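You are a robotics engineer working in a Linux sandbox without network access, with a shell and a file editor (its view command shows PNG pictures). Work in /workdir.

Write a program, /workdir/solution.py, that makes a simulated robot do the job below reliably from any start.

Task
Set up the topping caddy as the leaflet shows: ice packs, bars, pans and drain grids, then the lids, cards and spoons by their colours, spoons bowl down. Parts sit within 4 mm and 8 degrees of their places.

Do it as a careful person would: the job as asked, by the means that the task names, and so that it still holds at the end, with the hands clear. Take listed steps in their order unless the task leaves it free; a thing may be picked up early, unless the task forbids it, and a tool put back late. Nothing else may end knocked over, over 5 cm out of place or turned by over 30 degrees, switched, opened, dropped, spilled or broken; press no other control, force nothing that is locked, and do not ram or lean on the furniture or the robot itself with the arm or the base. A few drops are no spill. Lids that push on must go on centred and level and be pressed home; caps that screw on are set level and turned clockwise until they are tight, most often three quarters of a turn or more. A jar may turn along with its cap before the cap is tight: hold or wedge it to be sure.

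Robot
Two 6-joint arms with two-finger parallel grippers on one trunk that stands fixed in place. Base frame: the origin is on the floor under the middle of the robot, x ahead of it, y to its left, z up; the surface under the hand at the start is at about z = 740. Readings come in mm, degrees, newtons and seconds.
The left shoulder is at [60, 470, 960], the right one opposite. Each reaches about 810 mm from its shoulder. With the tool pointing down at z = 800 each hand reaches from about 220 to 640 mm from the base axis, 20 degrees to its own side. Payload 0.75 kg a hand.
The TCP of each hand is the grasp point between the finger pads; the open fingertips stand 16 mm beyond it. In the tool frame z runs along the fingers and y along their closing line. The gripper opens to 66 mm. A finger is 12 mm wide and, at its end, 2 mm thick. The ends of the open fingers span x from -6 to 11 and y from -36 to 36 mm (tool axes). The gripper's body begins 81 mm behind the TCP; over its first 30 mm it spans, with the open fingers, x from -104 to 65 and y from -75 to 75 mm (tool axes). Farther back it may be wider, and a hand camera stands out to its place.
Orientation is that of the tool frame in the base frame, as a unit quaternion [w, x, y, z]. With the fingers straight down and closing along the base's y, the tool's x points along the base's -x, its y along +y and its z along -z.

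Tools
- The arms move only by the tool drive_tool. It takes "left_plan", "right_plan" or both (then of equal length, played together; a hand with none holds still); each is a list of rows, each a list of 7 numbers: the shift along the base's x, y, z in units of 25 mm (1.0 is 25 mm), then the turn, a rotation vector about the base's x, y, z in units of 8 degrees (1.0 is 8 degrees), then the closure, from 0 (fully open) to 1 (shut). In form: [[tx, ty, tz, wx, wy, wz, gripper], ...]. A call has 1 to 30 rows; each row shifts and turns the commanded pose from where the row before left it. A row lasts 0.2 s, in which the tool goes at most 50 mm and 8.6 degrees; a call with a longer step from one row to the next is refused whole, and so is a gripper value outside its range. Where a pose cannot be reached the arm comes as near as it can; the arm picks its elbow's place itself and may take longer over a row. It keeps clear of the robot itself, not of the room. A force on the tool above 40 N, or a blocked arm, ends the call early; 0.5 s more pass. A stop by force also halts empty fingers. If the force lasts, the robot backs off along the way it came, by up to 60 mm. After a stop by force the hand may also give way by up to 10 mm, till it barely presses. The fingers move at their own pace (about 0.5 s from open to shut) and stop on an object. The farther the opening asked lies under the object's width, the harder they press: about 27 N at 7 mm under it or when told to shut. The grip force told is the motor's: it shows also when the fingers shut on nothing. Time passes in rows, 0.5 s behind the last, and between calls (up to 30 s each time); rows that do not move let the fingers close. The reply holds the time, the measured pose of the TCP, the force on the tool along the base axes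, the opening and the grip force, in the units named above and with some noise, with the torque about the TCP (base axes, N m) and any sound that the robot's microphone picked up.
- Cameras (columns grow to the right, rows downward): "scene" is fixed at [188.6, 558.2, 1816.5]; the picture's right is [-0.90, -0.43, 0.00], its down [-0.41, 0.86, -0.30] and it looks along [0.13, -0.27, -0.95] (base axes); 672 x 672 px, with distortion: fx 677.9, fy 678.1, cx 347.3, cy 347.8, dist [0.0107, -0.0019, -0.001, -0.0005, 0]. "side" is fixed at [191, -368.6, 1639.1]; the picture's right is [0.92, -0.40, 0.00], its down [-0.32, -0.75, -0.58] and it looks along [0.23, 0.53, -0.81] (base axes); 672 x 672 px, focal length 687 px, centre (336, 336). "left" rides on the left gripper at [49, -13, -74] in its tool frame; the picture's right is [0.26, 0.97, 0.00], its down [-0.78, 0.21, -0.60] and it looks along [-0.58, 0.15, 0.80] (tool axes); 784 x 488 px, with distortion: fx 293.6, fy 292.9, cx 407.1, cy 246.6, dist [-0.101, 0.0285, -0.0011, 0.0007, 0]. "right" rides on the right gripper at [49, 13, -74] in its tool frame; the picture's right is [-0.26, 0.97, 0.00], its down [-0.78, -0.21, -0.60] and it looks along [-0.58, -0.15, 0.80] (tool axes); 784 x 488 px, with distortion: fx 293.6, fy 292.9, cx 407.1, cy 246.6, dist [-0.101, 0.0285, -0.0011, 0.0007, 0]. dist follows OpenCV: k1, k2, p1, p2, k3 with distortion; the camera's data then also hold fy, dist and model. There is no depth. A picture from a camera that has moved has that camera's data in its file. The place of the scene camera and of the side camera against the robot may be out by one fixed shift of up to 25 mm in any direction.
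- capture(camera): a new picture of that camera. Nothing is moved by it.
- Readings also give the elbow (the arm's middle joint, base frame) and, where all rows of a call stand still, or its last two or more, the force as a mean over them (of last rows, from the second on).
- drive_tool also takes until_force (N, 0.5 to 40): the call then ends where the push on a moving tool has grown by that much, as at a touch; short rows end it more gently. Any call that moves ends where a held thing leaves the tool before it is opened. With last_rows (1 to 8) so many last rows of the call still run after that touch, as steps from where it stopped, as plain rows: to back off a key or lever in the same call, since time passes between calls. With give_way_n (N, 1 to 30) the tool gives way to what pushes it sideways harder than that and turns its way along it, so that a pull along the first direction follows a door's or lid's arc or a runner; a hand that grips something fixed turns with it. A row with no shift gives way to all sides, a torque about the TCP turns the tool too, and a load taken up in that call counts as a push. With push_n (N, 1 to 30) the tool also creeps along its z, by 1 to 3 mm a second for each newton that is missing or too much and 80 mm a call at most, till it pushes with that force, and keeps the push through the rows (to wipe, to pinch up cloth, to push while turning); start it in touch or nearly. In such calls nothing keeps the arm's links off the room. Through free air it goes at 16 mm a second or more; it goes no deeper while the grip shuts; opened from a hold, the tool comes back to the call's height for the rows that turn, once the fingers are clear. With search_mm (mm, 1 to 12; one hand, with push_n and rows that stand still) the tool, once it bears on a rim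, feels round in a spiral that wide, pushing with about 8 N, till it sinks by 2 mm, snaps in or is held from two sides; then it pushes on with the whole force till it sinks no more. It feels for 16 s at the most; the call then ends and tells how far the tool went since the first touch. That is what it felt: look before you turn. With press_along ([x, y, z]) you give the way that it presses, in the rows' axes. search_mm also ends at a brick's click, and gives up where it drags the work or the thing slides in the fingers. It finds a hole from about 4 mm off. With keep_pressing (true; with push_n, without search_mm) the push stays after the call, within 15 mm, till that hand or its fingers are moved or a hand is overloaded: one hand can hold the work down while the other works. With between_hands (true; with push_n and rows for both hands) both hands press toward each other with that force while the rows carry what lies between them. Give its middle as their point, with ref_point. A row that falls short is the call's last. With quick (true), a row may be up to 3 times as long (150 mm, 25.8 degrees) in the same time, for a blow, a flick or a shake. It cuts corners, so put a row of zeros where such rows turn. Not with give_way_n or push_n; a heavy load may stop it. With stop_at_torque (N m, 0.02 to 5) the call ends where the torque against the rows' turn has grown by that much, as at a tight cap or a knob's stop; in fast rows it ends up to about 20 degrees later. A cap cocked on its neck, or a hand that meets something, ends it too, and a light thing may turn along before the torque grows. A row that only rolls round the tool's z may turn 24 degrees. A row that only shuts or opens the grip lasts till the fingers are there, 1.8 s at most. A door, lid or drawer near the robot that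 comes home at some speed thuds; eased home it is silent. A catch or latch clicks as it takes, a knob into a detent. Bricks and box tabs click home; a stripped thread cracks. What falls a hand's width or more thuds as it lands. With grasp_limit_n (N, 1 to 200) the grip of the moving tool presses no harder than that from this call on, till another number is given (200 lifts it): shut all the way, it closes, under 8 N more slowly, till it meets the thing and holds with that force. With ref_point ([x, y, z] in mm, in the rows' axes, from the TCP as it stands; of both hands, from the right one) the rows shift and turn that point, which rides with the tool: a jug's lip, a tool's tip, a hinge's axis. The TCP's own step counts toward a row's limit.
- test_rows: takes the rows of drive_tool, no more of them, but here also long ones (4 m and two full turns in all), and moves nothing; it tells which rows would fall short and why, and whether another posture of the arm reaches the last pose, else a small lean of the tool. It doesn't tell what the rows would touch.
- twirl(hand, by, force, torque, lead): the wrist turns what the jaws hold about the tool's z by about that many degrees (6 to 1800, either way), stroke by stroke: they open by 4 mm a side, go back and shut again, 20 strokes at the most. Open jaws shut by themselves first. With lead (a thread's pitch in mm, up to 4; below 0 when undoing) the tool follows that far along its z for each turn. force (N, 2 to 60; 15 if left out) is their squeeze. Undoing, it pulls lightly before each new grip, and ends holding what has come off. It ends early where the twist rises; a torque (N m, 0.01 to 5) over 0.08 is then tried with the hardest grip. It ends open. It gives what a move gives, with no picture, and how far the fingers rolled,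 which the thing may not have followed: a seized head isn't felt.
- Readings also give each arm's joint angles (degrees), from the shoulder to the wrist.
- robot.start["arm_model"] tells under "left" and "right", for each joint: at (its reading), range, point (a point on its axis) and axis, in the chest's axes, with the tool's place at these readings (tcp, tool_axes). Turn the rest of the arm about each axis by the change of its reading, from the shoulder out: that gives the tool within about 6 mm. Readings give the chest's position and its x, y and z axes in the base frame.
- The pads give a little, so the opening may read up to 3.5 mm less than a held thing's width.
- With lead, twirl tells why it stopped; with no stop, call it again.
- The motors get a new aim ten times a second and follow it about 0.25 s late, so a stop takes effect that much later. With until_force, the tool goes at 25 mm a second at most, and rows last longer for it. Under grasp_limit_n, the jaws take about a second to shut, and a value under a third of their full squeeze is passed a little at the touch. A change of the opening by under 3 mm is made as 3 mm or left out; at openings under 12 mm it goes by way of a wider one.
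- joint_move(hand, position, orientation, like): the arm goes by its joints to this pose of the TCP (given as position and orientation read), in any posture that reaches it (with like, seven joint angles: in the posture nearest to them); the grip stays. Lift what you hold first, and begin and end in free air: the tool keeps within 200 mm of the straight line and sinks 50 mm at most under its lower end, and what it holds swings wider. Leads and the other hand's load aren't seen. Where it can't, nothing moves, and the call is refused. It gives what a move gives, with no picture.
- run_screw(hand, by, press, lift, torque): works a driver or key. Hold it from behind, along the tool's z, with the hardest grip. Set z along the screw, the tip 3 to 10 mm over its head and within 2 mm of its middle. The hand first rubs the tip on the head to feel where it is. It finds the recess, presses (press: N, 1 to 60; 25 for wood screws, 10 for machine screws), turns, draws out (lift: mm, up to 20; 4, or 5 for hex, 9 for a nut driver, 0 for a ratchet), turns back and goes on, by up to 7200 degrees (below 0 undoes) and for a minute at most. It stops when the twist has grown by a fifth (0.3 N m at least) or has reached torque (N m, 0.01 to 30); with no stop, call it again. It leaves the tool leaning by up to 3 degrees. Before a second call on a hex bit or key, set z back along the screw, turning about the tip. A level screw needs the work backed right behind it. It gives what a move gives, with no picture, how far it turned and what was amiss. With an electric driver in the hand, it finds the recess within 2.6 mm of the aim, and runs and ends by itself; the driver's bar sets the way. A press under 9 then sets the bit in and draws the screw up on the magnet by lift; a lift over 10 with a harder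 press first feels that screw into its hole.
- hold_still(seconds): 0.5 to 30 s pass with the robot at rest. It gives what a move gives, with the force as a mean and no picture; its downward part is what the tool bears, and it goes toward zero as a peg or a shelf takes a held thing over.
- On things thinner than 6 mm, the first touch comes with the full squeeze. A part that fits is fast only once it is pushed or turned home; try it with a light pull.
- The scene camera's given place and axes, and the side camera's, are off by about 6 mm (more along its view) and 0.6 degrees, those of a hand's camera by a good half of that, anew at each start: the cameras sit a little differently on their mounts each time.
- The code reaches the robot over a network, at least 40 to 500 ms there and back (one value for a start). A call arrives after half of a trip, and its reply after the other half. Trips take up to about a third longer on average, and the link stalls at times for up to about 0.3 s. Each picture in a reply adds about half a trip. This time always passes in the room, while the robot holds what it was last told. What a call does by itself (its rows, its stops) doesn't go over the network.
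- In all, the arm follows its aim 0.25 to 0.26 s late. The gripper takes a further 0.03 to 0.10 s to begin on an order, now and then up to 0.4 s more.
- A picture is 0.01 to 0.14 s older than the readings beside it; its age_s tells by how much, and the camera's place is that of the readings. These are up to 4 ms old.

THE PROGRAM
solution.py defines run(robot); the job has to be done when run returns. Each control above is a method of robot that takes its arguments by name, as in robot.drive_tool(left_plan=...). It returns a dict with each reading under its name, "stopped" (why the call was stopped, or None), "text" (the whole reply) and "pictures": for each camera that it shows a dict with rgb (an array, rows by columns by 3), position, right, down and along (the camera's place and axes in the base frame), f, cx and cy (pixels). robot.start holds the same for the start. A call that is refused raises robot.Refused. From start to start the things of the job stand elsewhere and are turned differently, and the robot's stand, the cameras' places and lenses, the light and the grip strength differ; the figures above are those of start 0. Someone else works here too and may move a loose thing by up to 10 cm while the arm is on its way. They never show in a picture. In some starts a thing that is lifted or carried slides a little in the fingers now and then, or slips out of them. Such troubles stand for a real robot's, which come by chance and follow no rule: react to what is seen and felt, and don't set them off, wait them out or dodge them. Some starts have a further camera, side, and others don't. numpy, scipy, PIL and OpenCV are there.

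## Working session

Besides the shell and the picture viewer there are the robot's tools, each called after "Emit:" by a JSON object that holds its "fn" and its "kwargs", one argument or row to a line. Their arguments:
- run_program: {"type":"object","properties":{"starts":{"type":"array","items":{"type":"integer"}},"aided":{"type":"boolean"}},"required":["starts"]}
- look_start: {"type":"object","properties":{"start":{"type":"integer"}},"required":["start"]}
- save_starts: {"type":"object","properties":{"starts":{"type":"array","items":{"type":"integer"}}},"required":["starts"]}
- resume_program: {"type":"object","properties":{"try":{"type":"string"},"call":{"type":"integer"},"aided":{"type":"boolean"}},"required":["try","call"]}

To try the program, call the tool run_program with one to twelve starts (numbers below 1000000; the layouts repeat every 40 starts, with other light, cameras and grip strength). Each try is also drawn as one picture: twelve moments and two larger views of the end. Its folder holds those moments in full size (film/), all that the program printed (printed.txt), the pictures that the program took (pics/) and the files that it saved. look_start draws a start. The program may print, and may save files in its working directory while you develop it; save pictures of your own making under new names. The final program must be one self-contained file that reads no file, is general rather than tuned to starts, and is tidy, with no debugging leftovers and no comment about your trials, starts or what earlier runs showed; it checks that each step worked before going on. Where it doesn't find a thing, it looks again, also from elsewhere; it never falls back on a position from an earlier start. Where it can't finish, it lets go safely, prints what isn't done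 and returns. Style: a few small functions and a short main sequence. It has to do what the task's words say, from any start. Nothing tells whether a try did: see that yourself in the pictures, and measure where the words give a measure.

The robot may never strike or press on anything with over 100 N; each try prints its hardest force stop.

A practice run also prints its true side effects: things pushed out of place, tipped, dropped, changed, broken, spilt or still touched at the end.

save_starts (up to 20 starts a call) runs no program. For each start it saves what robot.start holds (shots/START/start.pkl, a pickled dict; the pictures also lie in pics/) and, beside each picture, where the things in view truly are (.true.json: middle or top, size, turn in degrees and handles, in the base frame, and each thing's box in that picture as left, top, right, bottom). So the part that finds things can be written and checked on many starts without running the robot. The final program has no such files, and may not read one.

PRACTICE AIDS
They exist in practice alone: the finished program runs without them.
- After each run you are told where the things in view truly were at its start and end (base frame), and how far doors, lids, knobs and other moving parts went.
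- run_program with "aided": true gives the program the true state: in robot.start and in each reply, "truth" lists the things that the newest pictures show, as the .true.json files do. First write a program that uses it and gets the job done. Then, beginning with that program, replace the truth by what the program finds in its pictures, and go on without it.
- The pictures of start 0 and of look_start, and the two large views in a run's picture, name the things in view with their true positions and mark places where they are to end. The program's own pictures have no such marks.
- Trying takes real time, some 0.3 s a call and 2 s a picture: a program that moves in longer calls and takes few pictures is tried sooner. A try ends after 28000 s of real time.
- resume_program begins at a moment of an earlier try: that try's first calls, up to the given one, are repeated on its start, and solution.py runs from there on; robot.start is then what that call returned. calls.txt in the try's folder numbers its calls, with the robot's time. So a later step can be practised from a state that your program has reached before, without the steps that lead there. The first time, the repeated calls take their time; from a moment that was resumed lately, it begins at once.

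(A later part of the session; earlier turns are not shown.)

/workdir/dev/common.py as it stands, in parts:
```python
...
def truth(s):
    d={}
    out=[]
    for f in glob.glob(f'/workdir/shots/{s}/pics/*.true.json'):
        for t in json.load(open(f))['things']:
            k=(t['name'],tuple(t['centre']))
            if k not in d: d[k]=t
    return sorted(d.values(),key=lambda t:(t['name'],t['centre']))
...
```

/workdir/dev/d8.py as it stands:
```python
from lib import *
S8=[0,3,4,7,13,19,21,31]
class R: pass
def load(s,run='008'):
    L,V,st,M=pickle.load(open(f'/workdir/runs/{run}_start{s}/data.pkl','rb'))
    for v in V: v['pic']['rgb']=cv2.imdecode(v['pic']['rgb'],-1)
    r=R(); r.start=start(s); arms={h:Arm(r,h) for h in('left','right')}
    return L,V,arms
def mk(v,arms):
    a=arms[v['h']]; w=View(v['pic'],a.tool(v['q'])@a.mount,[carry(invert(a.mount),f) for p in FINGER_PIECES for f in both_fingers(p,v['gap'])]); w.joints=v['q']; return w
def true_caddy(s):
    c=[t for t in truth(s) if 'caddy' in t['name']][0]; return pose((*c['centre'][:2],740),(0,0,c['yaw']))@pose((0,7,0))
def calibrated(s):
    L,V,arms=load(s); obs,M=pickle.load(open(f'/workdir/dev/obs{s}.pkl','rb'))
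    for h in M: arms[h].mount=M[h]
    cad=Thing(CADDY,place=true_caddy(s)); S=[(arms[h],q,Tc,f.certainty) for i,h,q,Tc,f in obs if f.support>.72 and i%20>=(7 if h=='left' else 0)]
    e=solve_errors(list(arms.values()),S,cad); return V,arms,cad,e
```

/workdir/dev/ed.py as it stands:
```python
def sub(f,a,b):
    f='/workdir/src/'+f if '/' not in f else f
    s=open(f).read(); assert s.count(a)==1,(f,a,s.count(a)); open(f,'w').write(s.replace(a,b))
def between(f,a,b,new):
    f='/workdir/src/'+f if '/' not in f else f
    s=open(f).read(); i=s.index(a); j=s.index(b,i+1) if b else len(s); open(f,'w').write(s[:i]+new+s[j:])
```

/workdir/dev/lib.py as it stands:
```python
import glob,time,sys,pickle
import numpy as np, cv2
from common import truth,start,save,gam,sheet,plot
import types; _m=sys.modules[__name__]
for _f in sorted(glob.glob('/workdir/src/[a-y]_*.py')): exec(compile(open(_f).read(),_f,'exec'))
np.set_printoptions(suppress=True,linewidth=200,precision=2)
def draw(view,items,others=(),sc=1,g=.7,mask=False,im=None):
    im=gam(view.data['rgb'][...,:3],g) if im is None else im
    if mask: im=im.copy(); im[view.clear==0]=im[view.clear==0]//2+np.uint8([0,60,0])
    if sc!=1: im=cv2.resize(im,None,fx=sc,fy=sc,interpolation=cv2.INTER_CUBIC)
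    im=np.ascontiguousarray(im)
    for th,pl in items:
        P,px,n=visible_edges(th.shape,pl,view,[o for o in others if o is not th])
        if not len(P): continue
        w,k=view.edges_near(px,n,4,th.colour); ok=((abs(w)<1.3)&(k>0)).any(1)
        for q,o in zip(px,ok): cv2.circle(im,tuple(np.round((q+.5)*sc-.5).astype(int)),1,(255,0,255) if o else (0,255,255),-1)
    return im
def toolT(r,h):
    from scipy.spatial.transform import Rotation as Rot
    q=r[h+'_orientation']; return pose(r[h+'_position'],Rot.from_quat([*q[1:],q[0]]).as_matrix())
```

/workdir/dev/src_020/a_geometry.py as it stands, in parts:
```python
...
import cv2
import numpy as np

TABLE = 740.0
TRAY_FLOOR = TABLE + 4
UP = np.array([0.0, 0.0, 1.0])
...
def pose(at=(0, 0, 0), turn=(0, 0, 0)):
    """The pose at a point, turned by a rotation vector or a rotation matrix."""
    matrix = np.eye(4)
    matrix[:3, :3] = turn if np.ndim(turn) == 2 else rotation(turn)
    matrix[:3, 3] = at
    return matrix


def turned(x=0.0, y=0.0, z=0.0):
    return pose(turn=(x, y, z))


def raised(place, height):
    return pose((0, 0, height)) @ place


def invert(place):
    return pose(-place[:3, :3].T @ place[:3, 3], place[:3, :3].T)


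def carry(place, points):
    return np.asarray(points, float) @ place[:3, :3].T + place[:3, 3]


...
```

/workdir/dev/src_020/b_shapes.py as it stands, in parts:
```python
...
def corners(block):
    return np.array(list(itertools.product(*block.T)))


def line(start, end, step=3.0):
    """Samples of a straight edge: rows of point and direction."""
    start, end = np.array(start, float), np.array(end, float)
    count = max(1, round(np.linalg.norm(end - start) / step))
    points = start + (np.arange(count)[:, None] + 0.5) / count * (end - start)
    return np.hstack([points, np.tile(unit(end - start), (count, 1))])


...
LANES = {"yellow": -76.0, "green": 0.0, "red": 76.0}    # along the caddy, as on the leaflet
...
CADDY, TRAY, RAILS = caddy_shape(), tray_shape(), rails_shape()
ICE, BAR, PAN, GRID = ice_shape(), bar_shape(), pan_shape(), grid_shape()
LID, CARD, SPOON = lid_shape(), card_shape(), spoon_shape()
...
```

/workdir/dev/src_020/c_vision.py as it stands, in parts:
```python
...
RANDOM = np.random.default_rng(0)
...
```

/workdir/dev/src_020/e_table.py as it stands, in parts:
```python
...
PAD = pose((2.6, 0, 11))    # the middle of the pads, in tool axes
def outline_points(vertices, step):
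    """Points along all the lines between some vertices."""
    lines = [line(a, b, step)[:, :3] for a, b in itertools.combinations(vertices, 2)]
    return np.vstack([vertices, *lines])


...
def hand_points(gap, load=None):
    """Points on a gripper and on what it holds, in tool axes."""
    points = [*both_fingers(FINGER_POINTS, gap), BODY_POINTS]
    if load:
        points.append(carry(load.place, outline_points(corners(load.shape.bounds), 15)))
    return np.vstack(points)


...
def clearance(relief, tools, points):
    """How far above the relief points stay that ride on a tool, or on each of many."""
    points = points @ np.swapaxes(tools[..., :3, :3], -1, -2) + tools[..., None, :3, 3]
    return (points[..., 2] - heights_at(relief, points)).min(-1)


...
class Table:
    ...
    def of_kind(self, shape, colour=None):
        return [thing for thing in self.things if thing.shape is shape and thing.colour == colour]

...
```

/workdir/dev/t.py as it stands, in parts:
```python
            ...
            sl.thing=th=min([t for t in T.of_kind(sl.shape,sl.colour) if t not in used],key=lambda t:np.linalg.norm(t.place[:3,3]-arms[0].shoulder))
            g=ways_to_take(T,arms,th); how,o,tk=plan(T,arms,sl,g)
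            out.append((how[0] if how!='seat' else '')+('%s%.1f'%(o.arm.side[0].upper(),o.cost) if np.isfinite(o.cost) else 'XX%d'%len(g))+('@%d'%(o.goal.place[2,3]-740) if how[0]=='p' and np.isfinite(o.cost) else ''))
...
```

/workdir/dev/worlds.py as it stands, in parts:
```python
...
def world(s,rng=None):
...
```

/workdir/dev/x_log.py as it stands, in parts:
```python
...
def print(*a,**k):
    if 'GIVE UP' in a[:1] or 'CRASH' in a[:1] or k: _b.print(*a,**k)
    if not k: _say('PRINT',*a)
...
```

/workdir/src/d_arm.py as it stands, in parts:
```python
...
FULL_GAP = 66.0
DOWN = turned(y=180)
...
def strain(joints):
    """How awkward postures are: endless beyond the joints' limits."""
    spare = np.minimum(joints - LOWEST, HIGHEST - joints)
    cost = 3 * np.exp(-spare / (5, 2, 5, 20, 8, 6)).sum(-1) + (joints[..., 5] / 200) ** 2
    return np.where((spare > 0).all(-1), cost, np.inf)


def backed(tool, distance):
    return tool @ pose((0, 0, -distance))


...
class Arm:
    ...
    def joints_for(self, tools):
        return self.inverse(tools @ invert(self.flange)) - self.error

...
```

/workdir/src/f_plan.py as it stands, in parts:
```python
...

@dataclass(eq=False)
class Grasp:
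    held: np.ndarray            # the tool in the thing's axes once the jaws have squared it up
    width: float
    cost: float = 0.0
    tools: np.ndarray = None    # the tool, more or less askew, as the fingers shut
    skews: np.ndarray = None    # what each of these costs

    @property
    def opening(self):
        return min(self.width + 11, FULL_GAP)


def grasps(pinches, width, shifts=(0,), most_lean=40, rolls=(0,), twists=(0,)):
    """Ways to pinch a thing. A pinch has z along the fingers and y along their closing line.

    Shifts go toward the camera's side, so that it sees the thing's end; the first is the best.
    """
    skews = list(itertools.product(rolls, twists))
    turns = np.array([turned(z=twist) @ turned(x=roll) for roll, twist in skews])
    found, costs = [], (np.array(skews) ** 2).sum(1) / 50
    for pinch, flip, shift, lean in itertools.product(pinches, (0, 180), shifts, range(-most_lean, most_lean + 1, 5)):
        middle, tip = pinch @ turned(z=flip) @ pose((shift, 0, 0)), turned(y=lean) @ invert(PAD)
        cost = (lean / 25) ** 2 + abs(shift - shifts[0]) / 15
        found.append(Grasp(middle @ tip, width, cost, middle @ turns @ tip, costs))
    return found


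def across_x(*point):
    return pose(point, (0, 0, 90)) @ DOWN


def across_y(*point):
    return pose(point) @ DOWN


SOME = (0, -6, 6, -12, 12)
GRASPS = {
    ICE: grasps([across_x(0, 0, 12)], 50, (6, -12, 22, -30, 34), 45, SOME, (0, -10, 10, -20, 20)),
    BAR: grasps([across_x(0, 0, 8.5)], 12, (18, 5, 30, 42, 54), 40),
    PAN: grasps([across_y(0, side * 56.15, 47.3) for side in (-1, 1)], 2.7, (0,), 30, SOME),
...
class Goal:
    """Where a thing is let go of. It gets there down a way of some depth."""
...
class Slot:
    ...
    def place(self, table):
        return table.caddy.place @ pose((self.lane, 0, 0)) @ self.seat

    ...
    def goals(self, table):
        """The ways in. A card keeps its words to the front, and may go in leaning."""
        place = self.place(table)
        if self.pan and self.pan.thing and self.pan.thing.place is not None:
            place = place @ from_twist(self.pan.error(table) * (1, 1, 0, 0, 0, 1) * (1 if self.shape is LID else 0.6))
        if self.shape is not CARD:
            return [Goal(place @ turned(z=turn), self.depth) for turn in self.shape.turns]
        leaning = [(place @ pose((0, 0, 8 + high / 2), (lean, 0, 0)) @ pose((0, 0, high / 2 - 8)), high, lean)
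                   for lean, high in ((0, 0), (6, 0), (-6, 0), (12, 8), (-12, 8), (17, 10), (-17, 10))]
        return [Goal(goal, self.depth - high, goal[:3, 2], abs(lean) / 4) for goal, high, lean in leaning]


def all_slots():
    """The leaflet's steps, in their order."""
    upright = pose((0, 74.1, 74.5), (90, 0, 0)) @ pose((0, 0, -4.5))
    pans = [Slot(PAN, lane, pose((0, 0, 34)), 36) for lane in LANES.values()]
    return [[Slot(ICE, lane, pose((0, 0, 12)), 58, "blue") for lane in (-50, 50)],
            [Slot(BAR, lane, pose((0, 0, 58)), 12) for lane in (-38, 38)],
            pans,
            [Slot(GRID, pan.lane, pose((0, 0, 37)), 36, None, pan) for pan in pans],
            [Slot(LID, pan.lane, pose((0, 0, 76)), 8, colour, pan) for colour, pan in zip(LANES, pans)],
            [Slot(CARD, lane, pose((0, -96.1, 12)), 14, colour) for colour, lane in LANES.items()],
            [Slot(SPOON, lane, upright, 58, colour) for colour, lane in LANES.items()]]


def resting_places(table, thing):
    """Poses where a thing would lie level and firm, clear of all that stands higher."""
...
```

View /workdir/v/a.png

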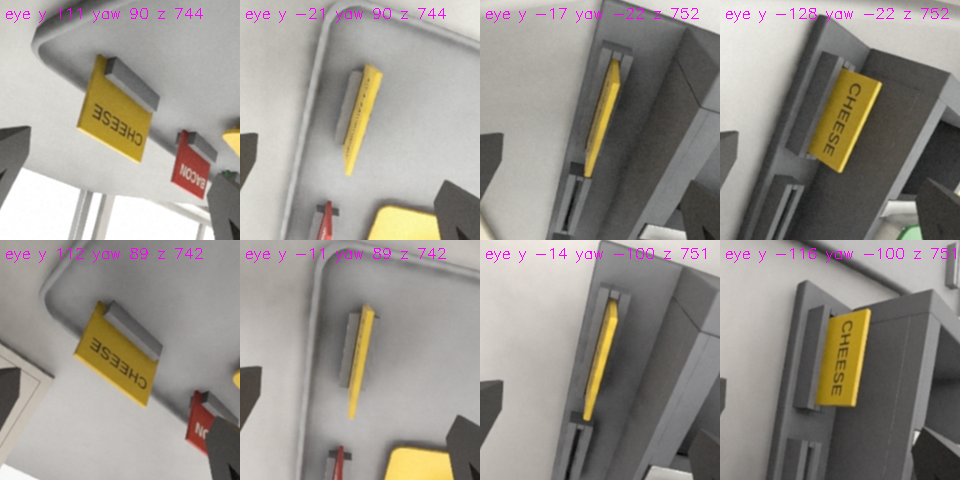

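```bash
cd /workdir/dev; cp -r ../src src_023; python - <<'E'
from ed import *
between('f_plan.py','def grasps(','@dataclass(eq=False)\nclass Goal','''def grasps(pinches, width, shifts=(0,), most_lean=40, rolls=(0,), twists=(0,), cost=0):
    """Ways to pinch a thing. A pinch has z along the fingers and y along their closing line.

    Shifts go toward the camera's side, so that it sees the thing's end; the first is the best.
    """
    skews = list(itertools.product(rolls, twists))
    turns = np.array([turned(z=twist) @ turned(x=roll) for roll, twist in skews])
    found, costs = [], (np.array(skews) ** 2).sum(1) / 50
    for pinch, flip, shift, lean in itertools.product(pinches, (0, 180), shifts, range(-most_lean, most_lean + 1, 5)):
        middle, tip = pinch @ turned(z=flip) @ pose((shift, 0, 0)), turned(y=lean) @ invert(PAD)
        price = cost + (lean / 25) ** 2 + abs(shift - shifts[0]) / 15
        found.append(Grasp(middle @ tip, width, price, middle @ turns @ tip, costs))
    return found


def across_x(*point, swing=0):
    return pose(point, (0, 0, 90)) @ DOWN @ turned(y=swing)


def across_y(*point, swing=0):
    return pose(point) @ DOWN @ turned(y=swing)


SOME, BOTH = (0, -6, 6, -12, 12), (-1, 1)
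SPOON_END = pose((0, 50, 5), (90, 0, 0))
GRASPS = {    # those with a cost are for things that have fallen over
    ICE: grasps([across_x(0, 0, 12)], 50, (6, -12, 22, -30, 34), 45, SOME, (0, -10, 10, -20, 20))
    + grasps([pose((s * 15, 0, 10), (0, s * 90, 0)) @ across_x(0, 0, 0) for s in BOTH], 20, cost=3),
    BAR: grasps([across_x(0, 0, 8.5)], 12, (18, 5, 30, 42, 54), 40, SOME),
    PAN: grasps([across_y(0, s * 56.15, 47.3) for s in BOTH], 2.7, (0,), 45, SOME)
    + grasps([across_x(s * 33.65, 0, 47.3) for s in BOTH], 2.7, (0, -25, 25), 55, cost=2)
    + grasps([across_x(0, 0, 14, swing=180)], 59, cost=3),
    GRID: grasps([across_y(0, 0, 19)], 5, (0,), 50, SOME, (0, -10, 10))
    + grasps([across_x(0, 0, 4.5, swing=swing) for swing in (0, 180)], 49, (0, -25, 25), cost=3),
    LID: grasps([across_x(0, 0, 21)], 12, (11, 0, -11), 50, SOME)
    + grasps([across_y(0, 0, 21)], 40, most_lean=50, cost=3)
    + grasps([across_x(0, 0, 1.5, swing=180)], 62, (0, -25, 25), 15, cost=3),
    CARD: grasps([across_y(0, 0, 30)], 3, (0, -15, 15), 55, (*SOME, -18, 18))
    + grasps([across_x(0, 0, 14, swing=s * 90) @ pose((0, 0, -4)) for s in BOTH], 50, most_lean=0, cost=3),
    SPOON: grasps([across_x(0, -5, 6.5), across_x(0, -5, 3, swing=180)], 12, (0, -15, 15), 35, SOME)
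    + grasps([SPOON_END], 5, most_lean=65, cost=0.2) + grasps([SPOON_END @ turned(z=90)], 12, most_lean=65)}
CADDY_GRASPS = grasps([across_x(lane, 77.5, 64) for lane in LANES.values()], 35, most_lean=0, rolls=SOME)


''')
sub('f_plan.py','''        """The ways in. A card keeps its words to the front, and may go in leaning."""''','''        """The ways in. A lid or a grid follows its pan, and a card may go in leaning."""''')
between('f_plan.py','        if self.shape is not CARD:\n            return [Goal','\n\ndef all_slots','''        leans = CARD_LEANS if self.shape is CARD else {0: 0}
        places = [(place @ turned(z=turn) @ pose((0, 0, 8 + high / 2), (lean, 0, 0)) @ pose((0, 0, high / 2 - 8)), lean, high)
                  for turn in self.shape.turns for lean, high in leans.items()]
        return [Goal(place, self.depth - high, place[:3, 2] if lean else UP, abs(lean) / 4) for place, lean, high in places]
''')
sub('f_plan.py','''@dataclass(eq=False)
class Slot:''','''CARD_LEANS = {0: 0, 6: 0, -6: 0, 12: 8, -12: 8, 17: 10, -17: 10}    # and how far up it then stays


@dataclass(eq=False)
class Slot:''')
between('f_plan.py','@dataclass(eq=False)\nclass Offer',None,'''@dataclass(eq=False)
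class Offer:
    """An arm with a grasp, what it costs so far, and where it is to be used."""
    cost: float
    arm: Arm = None
    grasp: Grasp = None
    tool: np.ndarray = None     # the tool in the thing's axes as the fingers shut
    goal: Goal = None
    step: str = "seat"          # what is done at the goal
    taker: "Offer" = None


def cheapest(offers):
    return min(offers, key=lambda offer: offer.cost, default=Offer(np.inf))


def possible(offers):
    return sorted((offer for offer in offers if np.isfinite(offer.cost)), key=lambda offer: offer.cost)


def tool_costs(relief, arm, tools, opening, lift):
    """What tool poses cost an arm that must also rise by lift and back away from them."""
    costs = strain(arm.joints_for(np.array([tools, raised(tools, lift), backed(tools, 55)]))).max(0)
    reached = np.isfinite(costs)
    if reached.any():
        room = clearance(relief, tools[reached], hand_points(opening))
        costs[reached] += np.where(room < -1.5, np.inf, 2.5 * np.exp(-np.maximum(room, -2) / 2.5))
    return costs


def ways_to_take(table, arms, thing):
    """The grasps that reach a thing. After setbacks, others than the best get their turn."""
    relief, offers = table.relief(but=thing), []
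    for arm, grasp in itertools.product(arms, GRASPS.get(thing.shape, CADDY_GRASPS)):
        costs = tool_costs(relief, arm, thing.place @ grasp.tools, grasp.opening, 20) + grasp.skews
        whim = RANDOM.uniform(0, thing.setbacks)
        offers.append(Offer(costs.min() + grasp.cost + whim, arm, grasp, grasp.tools[costs.argmin()]))
    return possible(offers)


def ways_to_seat(table, slot, offers):
    goals, relief, seated = slot.goals(table), table.relief(but=slot.thing), []
    places, prices = np.array([goal.place for goal in goals]), [goal.cost for goal in goals]
    for offer in offers:
        costs = tool_costs(relief, offer.arm, places @ offer.grasp.held, offer.grasp.opening, slot.depth + 10) + prices
        seated.append(replace(offer, cost=offer.cost + costs.min(), goal=goals[costs.argmin()]))
    return possible(seated)


def relay(table, thing, givers, takers):
    """The best way to put a thing down where a hand that can seat it may take it."""
    if thing.shape in (CARD, SPOON) or not takers:
        return Offer(np.inf)
    places, relief = resting_places(table, thing), table.relief(but=thing)
    near = [np.min([np.linalg.norm(places[:, :2, 3] - offer.arm.shoulder[:2], axis=1) for offer in offers], 0)
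            for offers in (givers, takers)]
    places = places[np.maximum(*near) < 720]
    places = places[RANDOM.permutation(len(places))[:500]]
    if not len(places):
        return Offer(np.inf)
    give, take = (np.array([offer.cost + tool_costs(relief, offer.arm, places @ offer.grasp.held, offer.grasp.opening, 20)
                            for offer in offers[:150]]) for offers in (givers, takers))
    costs = 3 + give.min(0) + take.min(0) + 0.7 * (places[:, 2, 3] > TRAY_FLOOR + 2)
    best = costs.argmin()
    return replace(givers[give[:, best].argmin()], cost=costs[best], goal=Goal(places[best]), step="put down")


def hands_apart(first, second):
    """How near two grippers come to each other on one thing."""
    a, b = (carry(grasp.held, hand_points(grasp.opening)) for grasp in (first, second))
    return cdist(a, b).min()


@functools.cache
def held_out(arm):
    """Tool poses between the two arms that are easy for one of them, and their costs."""
    turns = np.array([turned(z=yaw) @ turned(y=-lean) @ turned(z=spin) @ DOWN
                      for yaw in range(0, 360, 20) for lean in range(10, 111, 20) for spin in range(0, 360, 20)])
    tools = np.vstack([pose((x, y, TABLE + z)) @ turns for x in (350, 420, 490) for y in (-130, -40, 50) for z in (100, 150, 210)])
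    costs = strain(arm.joints_for(np.array([tools, backed(tools, 70)]))).max(0) + (tools[:, 2, 3] - TABLE) / 100
    return tools[costs < 4], costs[costs < 4]


def meeting(relief, thing, giver, taker):
    """Where one hand can best hold out a thing for the other."""
    tools, costs = held_out(giver.arm)
    places = tools @ invert(giver.grasp.held)
    tools = places @ taker.grasp.held
    costs = costs + strain(taker.arm.joints_for(np.array([tools, backed(tools, 70)]))).max(0)
    order = np.argsort(costs)[:300]
    points = np.vstack([outline_points(corners(thing.shape.bounds), 25),
                        *(carry(offer.grasp.held, hand_points(FULL_GAP))[::2] for offer in (giver, taker))])
    costs = np.where(clearance(relief, places[order], points) > 25, costs[order], np.inf)
    return replace(giver, cost=costs.min(), goal=Goal(places[order[costs.argmin()]]), step="hand over", taker=taker)


def passing(table, thing, givers, takers):
    """The best way to pass a thing from one hand to the other in the air."""
    relief, offers = table.relief(15, thing), []
    pairs = [(giver, taker) for giver in givers[:40] for taker in takers[:150] if giver.arm is not taker.arm]
    for giver, taker in sorted(pairs, key=lambda pair: pair[0].cost + pair[1].cost)[:1500]:
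        cost, apart = 4 + giver.cost + taker.cost, hands_apart(giver.grasp, taker.grasp)
        if len(offers) == 80 or cost + 2.5 > cheapest(offers).cost:
            break
        if apart > 12:
            offers.append(meeting(relief, thing, giver, taker))
            offers[-1].cost += cost + 40 / apart
    return cheapest(offers)


def plan(table, arms, slot, givers):
    """The best next step toward its slot for a thing that a hand holds, or may take."""
    best = cheapest(ways_to_seat(table, slot, givers))
    if best.cost > 6 and givers:
        grips = possible(Offer(grasp.cost, arm, grasp, grasp.held) for arm in arms for grasp in GRASPS[slot.shape])
        takers = ways_to_seat(table, slot, grips)
        best = cheapest([best, relay(table, slot.thing, givers, takers), passing(table, slot.thing, givers, takers)])
        if takers and np.isinf(best.cost):    # it may go on from the other hand
            best = passing(table, slot.thing, givers, grips)
    return best
''')
sub('a_geometry.py','import numpy as np\n','import numpy as np\nfrom scipy.spatial.distance import cdist\n')
sub('t.py' if 0 else '/workdir/dev/t.py','how,o,tk=plan(T,arms,sl,g)','o=plan(T,arms,sl,g); how=o.step')
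E
(timeout 550 python t.py $(seq 0 2 39) > o1.txt 2>&1 &  timeout 550 python t.py $(seq 1 2 39) > o2.txt 2>&1; wait); sort -n o1.txt o2.txt
```

```text
0 -22 L4.9 pR5.8@13 | pR4.6@13 pR4.6@13 | L0.6 L0.5 L0.4 | L0.1 L0.1 L0.8 | L0.2 L0.2 L0.2 | L0.4 L0.2 L0.2 | hR7.1 hR6.9 hR7.4 | 11s
1 180 pR6.1@0 pR4.3@0 | pR4.1@12 R5.9 | L0.5 L0.5 L0.5 | L0.6 L3.1 pR3.3@0 | L0.2 L0.1 L0.1 | L0.3 L0.3 L0.4 | hR7.5 hR6.9 hR6.8 | 15s
2 -164 pR6.5@70 R5.3 | pR4.2@70 R2.7 | L0.6 L0.5 L0.4 | pR6.1@12 R3.3 R0.9 | L0.4 L0.1 L0.1 | L1.2 L0.4 L0.6 | hR9.7 hR8.0 hR7.2 | 10s
3 11 pR12.4@70 pR6.0@13 | pR4.3@12 pR5.0@13 | L0.5 L0.5 L0.5 | L0.4 L1.7 pR3.4@4 | L0.1 L0.1 L0.1 | L0.4 L0.7 L0.8 | hR6.9 hR6.7 hR7.4 | 15s
4 5 pR13.4@70 pR6.9@13 | pR4.7@13 XX0 | L0.5 L0.5 L0.5 | L1.8 pR4.5@4 pR4.2@4 | L0.1 L0.1 L0.4 | L3.7 L3.7 L6.5 | hR7.6 hR7.2 hR8.6 | 14s
5 -85 pL11.7@70 pR5.3@0 | pR4.3@13 pR4.2@13 | L0.5 L0.6 L0.4 | L0.3 L1.1 L4.8 | L0.1 L0.1 L0.1 | L0.5 L0.7 L0.4 | hR7.2 hR7.1 hR8.9 | 13s
6 83 pR6.9@70 pR4.8@70 | pR4.0@12 pR4.5@12 | L0.5 L0.6 L0.5 | R1.6 pR3.5@0 pR3.5@0 | L0.2 L0.1 L0.1 | L3.9 L1.0 L0.6 | hR6.6 hR6.5 hR6.6 | 18s
7 -91 pR6.9@0 pR6.0@0 | pR4.5@0 pR5.2@13 | L0.5 L0.6 L1.0 | L2.6 pR3.7@0 pR4.9@0 | L0.1 L0.2 L2.0 | L0.7 L0.4 L0.4 | hR7.4 hR8.7 hR14.1 | 19s
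8 -88 pR8.8@70 pR7.6@70 | pR4.6@0 pR5.1@0 | L0.5 L0.5 L0.9 | pR5.7@13 pR4.8@12 pR5.3@12 | L0.1 L0.2 L1.6 | L4.5 L3.4 L3.5 | hR7.7 hR9.4 hR14.5 | 21s
9 15 pR6.0@70 pR5.0@70 | pR4.8@70 pR5.2@70 | L0.5 L0.6 L0.5 | L2.2 pR4.2@12 pR4.3@12 | L0.1 L0.1 L0.4 | L0.9 L2.9 XX128 | hR6.6 hR6.5 hR6.7 | 23s
10 -93 pR7.1@70 pR4.9@13 | pR4.6@0 pR11.3@70 | L0.5 L0.6 L0.5 | L1.9 pR4.2@12 R2.2 | L0.1 L0.1 L0.4 | L0.8 L0.4 L0.4 | hR7.0 hR7.5 hR9.8 | 17s
11 -101 pR6.5@13 pR4.2@0 | pR4.1@12 pR4.0@13 | L0.6 L0.5 L0.6 | L0.6 L2.4 R2.9 | L0.1 L0.1 L0.1 | L0.4 L0.4 L0.4 | hR6.9 hR7.0 hR7.5 | 16s
12 -78 pR6.2@0 pR5.5@0 | pR4.6@0 pR5.0@0 | L0.5 L0.5 L0.9 | L2.5 pR3.5@0 pR4.2@0 | L0.1 L0.2 L2.8 | L0.8 L0.4 L0.5 | hR7.0 hR8.1 hR10.1 | 20s
13 -81 pR5.3@0 pR5.9@0 | pR4.6@0 pR5.8@0 | L0.5 L0.6 L1.0 | L2.3 pR3.4@0 pR4.3@0 | L0.1 L0.2 L2.9 | L0.7 L0.4 L0.4 | hR7.1 hR8.4 hR11.4 | 20s
14 -97 pR6.6@0 pR5.9@0 | pR4.6@0 XX0 | L0.5 L0.6 L1.0 | L2.3 pR4.0@0 R2.6 | L0.1 L0.2 L1.8 | L0.8 L0.4 L0.4 | hR7.5 hR8.7 hR13.7 | 14s
15 -21 pL10.9@0 pR6.1@13 | pR4.4@13 pR5.2@12 | L0.5 L0.4 L0.4 | L0.2 L1.2 L4.6 | L0.2 L0.2 L0.2 | L0.4 L0.7 L0.4 | hR7.1 hR6.8 hR7.8 | 14s
16 -101 pR6.8@0 pR4.9@0 | pR4.2@13 pR4.3@13 | L0.5 L0.6 L0.6 | L2.3 pR3.5@0 R2.5 | L0.1 L0.1 L0.4 | L0.8 L0.4 L0.4 | hR7.3 hR8.0 hR10.3 | 18s
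17 -84 pR6.0@0 pR8.3@0 | pR4.6@0 R2.7 | L0.5 L0.6 L1.3 | L4.0 pR3.6@0 R2.6 | L0.1 L0.4 L4.8 | L1.2 L0.4 L0.6 | hR7.3 hR9.2 hR12.7 | 15s
18 -90 pR7.1@70 pR5.2@70 | pR4.3@70 R3.6 | L0.5 L0.6 L0.7 | L2.4 pR4.9@12 R1.3 | L0.1 L0.1 L1.0 | L0.5 L0.3 L0.3 | hR7.0 hR7.7 hR10.8 | 15s
19 99 pR12.6@70 pR6.2@0 | pR5.1@13 pR5.8@13 | L0.7 L0.4 L0.5 | L1.7 pR4.5@0 pR4.4@4 | L0.8 L0.1 L0.1 | XX82 L6.9 L4.0 | hR7.7 hR7.1 hR8.0 | 19s
20 89 pR7.7@0 pR4.3@0 | pR4.8@0 pR4.5@0 | L0.8 L0.6 L0.5 | L1.8 pR3.5@0 pR3.5@0 | L1.0 L0.2 L0.1 | XX97 XX124 L2.5 | hR6.9 hR6.6 hR6.7 | 20s
21 -175 pR7.3@70 pR4.8@70 | pR4.7@70 pR10.4@13 | L0.7 L0.5 L0.4 | L4.9 pR4.5@12 R3.2 | L0.9 L0.1 L0.1 | L0.8 L0.4 L0.4 | hR10.4 hR7.8 hR7.1 | 17s
22 -90 pR7.3@70 pR4.6@13 | pR4.4@13 pR4.7@13 | L0.6 L0.5 L0.5 | L0.3 L1.6 R2.5 | L0.1 L0.1 L0.1 | L0.4 L0.3 L0.3 | hR6.8 hR6.9 hR7.2 | 16s
23 -92 pR9.7@0 pR4.8@0 | pR4.5@13 pR4.7@13 | L0.6 L0.6 L0.5 | L0.2 L0.4 L2.1 | L0.1 L0.1 L0.1 | L0.4 L0.3 L0.3 | hR6.8 hR6.9 hR7.5 | 16s
24 -75 pR8.1@12 pR4.9@13 | pR4.5@13 pR4.2@12 | L0.6 L0.5 L0.4 | L0.2 L0.8 L3.5 | L0.1 L0.1 L0.1 | L0.4 L0.3 L0.3 | hR6.8 hR6.8 hR7.0 | 16s
25 -77 pR9.7@0 pR7.4@0 | pR4.5@12 pR5.7@12 | L0.5 L0.4 L1.1 | L2.2 pR3.7@0 pR4.7@4 | L0.1 L0.2 L2.3 | L3.7 L3.6 L3.5 | hR8.3 hR10.1 hR14.3 | 20s
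26 -97 pL8.0@0 pR5.1@13 | pR4.7@13 pR4.7@13 | L0.6 L0.6 L0.5 | L0.2 L0.4 L1.9 | L0.1 L0.1 L0.1 | L0.4 L0.4 L0.3 | hR6.8 hR6.8 hR7.2 | 16s
27 11 pR6.7@70 pR5.1@70 | R3.4 pR4.8@70 | L0.6 L0.5 L0.4 | R2.0 pR4.5@84 pR4.7@12 | L0.1 L0.1 L0.3 | L0.9 L1.9 XX124 | hR6.5 hR6.5 hR6.7 | 19s
28 -89 pR6.0@0 pR9.6@0 | pR4.7@0 R3.9 | L0.5 L0.7 L1.5 | pR3.4@0 pR3.9@0 R1.6 | L0.1 L0.4 L5.2 | L1.2 L0.4 L0.6 | hR7.5 hR9.7 hR6.8 | 17s
29 -90 pR12.7@70 pR5.7@13 | pR4.1@12 pR5.4@13 | L0.5 L0.5 L0.4 | L0.3 L1.0 L3.4 | L0.1 L0.1 L0.1 | L0.5 L0.7 L0.4 | hR7.1 hR7.0 hR8.2 | 13s
30 -90 pR7.6@0 pR4.8@0 | pR4.2@13 pR4.3@13 | L0.6 L0.6 L0.5 | L0.2 L0.6 L2.3 | L0.1 L0.1 L0.1 | L0.4 L0.4 L0.3 | hR6.8 hR6.8 hR7.1 | 14s
31 -175 pL21.0@33 pR8.6@13 | pR4.3@13 pR5.5@13 | L0.9 L0.4 L0.4 | L1.0 L2.4 pR3.9@4 | L2.9 L0.2 L0.1 | L3.5 L4.3 L3.4 | hR12.3 hR8.9 hR10.2 | 14s
32 -87 pR7.1@0 pR4.3@0 | pR4.1@13 pR4.1@13 | L0.6 L0.5 L0.6 | L0.7 L1.5 pR3.4@4 | L0.1 L0.1 L0.1 | L0.4 L0.3 L0.3 | hR6.8 hR7.0 hR7.5 | 17s
33 -102 pR7.1@70 pR4.9@13 | pR4.5@0 pR4.6@13 | L0.5 L0.6 L0.6 | L2.8 pR4.4@12 R1.5 | L0.1 L0.1 L0.4 | L0.8 L0.4 L0.4 | hR7.2 hR7.7 hR10.0 | 16s
34 -97 pR8.6@70 pR5.4@13 | pR4.4@13 pR5.0@13 | L0.6 L0.5 L0.6 | L0.7 L2.8 R3.1 | L0.0 L0.1 L0.1 | L0.6 L0.5 L0.4 | hR7.0 hR7.0 hR8.2 | 13s
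35 -87 pL20.4@70 pR8.4@70 | pR4.9@13 pR4.4@13 | L0.5 L0.5 L0.4 | L0.3 L2.5 pR3.9@4 | L0.0 L0.1 L0.1 | L3.5 L4.2 L3.4 | hR8.8 hR8.3 hR13.7 | 14s
36 -91 pR10.0@0 pR5.1@0 | pR4.0@12 pR4.6@12 | L0.6 L0.6 L0.4 | L0.3 L1.3 pR3.7@4 | L0.0 L0.1 L0.1 | L0.5 L0.7 L0.4 | hR7.3 hR7.3 hR9.0 | 17s
37 -176 pR8.0@13 pR4.7@70 | pR5.0@70 R2.9 | L1.0 L0.5 L0.4 | pR5.4@12 pR4.5@0 R2.4 | L2.9 L0.2 L0.1 | L1.2 L0.4 L0.6 | hR12.4 hR8.7 hR7.2 | 16s
38 -161 pR7.8@70 pR4.9@13 | pR4.5@13 pR4.5@13 | L0.5 L0.5 L0.5 | L0.8 L3.4 R4.2 | L0.1 L0.1 L0.1 | L0.5 L0.4 L0.5 | hR7.5 hR6.9 hR7.0 | 15s
39 -85 pR6.4@0 pR4.2@0 | pR4.5@13 pR4.6@13 | L0.6 L0.5 L0.6 | L0.5 L2.3 R4.7 | L0.1 L0.1 L0.2 | L0.3 L0.3 L0.3 | hR6.8 hR6.9 hR7.6 | 15s
```

```bash
cd /workdir/dev; cat > t5.py <<'E'
from worlds import *
for s in (3,4,7,9,10,13,14,15,17,18,19,21,25,27,29,31,34,35):
    T,arms=world(s); tray=T.of_kind(TRAY)[1]
    for t in truth(s):
        if 'pan bar' in t['name'] and (t['tilt']>1 or t['centre'][2]<754): print(s,t['centre'],t['yaw'],t['tilt'],'rel tray',(np.array(t['centre'])-tray.place[:3,3]).round(),'tray',tray.place[:2,3].round(), len(ways_to_take(T,arms,min(T.of_kind(BAR),key=lambda b:np.linalg.norm(b.place[:3,3]-t['centre'])))))
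for s in (31,35,3,4,19,29):
    print(s,[(t['centre'],t['yaw'],t['tilt']) for t in truth(s) if 'ice' in t['name'] or 'caddy' in t['name']])
E
timeout 300 python t5.py
```

```text
3 [390.0, -256.0, 755.0] -125.0 14 rel tray [-115. -146.   15.] tray [ 505. -110.] 170
4 [455.0, -285.0, 746.0] -94.0 0 rel tray [ -94. -148.    6.] tray [ 549. -137.] 0
7 [391.0, -347.0, 746.0] 87.0 0 rel tray [-116. -152.    6.] tray [ 507. -195.] 163
9 [392.0, -345.0, 755.0] 119.0 16 rel tray [-109. -151.   15.] tray [ 501. -194.] 136
10 [387.0, -334.0, 746.0] 84.0 0 rel tray [-107. -152.    6.] tray [ 494. -182.] 11
13 [443.0, -326.0, 757.0] 110.0 5 rel tray [ -51. -124.   17.] tray [ 494. -202.] 154
14 [445.0, -344.0, 746.0] 88.0 0 rel tray [ -52. -148.    6.] tray [ 496. -196.] 0
15 [419.0, -250.0, 746.0] 90.0 0 rel tray [ -76. -157.    6.] tray [495. -93.] 168
17 [371.0, -382.0, 756.0] 52.0 13 rel tray [-128. -153.   16.] tray [ 499. -229.] 170
18 [440.0, -342.0, 756.0] 69.0 22 rel tray [ -56. -146.   16.] tray [ 496. -196.] 170
19 [415.0, -305.0, 746.0] -87.0 0 rel tray [-132. -159.    6.] tray [ 548. -146.] 152
21 [414.0, -347.0, 746.0] -94.0 90 rel tray [ -88. -138.    6.] tray [ 502. -209.] 43
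25 [419.0, -295.0, 757.0] -75.0 3 rel tray [-128. -136.   17.] tray [ 547. -159.] 164
29 [404.0, -253.0, 746.0] 73.0 90 rel tray [ -87. -157.    6.] tray [491. -96.] 107
31 [490.0, -250.0, 746.0] -82.0 0 rel tray [ -56. -154.    6.] tray [546. -96.] 61
35 [458.0, -245.0, 756.0] -58.0 15 rel tray [ -88. -149.   16.] tray [546. -96.] 140
31 [([617.0, -73.0, 754.0], -87.0, 0), ([617.0, 5.0, 754.0], -93.0, 0), ([557.0, 201.0, 775.0], -175.0, 0)]
35 [([617.0, -73.0, 754.0], -87.0, 0), ([617.0, 5.0, 754.0], -93.0, 0), ([516.0, 214.0, 775.0], -87.0, 0)]
3 [([577.0, -90.0, 754.0], -89.0, 0), ([580.0, -12.0, 754.0], -95.0, 0), ([474.0, 202.0, 775.0], 11.0, 0)]
4 [([620.0, -117.0, 754.0], -89.0, 0), ([623.0, -39.0, 754.0], -95.0, 0), ([516.0, 181.0, 775.0], 5.0, 0)]
19 [([617.0, -123.0, 754.0], -87.0, 0), ([617.0, -45.0, 754.0], -93.0, 0), ([551.0, 168.0, 775.0], 99.0, 0)]
29 [([561.0, -75.0, 754.0], -89.0, 0), ([564.0, 3.0, 754.0], -95.0, 0), ([475.0, 211.0, 775.0], -90.0, 0)]
```

```bash
cd /workdir/dev; timeout 120 python ov.py 023_start2 357+359 | cut -c1-150; python - <<'E'
import cv2
im=cv2.imread('/workdir/v/a.png'); cv2.imwrite('/workdir/v/a.png',cv2.resize(im,None,fx=.8,fy=.8))
E
```

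```text
357+359 yellow spoon sup 0.97 [ 30.72   0.11  52.12 -94.44  94.63 -48.8 ] [([559.0, 20.0, 892.0], -164.0, 1), ([588.0, -352.0, 753.0], 92.0, 90)]
357+359 caddy sup 0.00 [ 464.64   75.36  775.      0.      0.   -163.84] [([463.0, 78.0, 775.0], -164.0, 0)]
```

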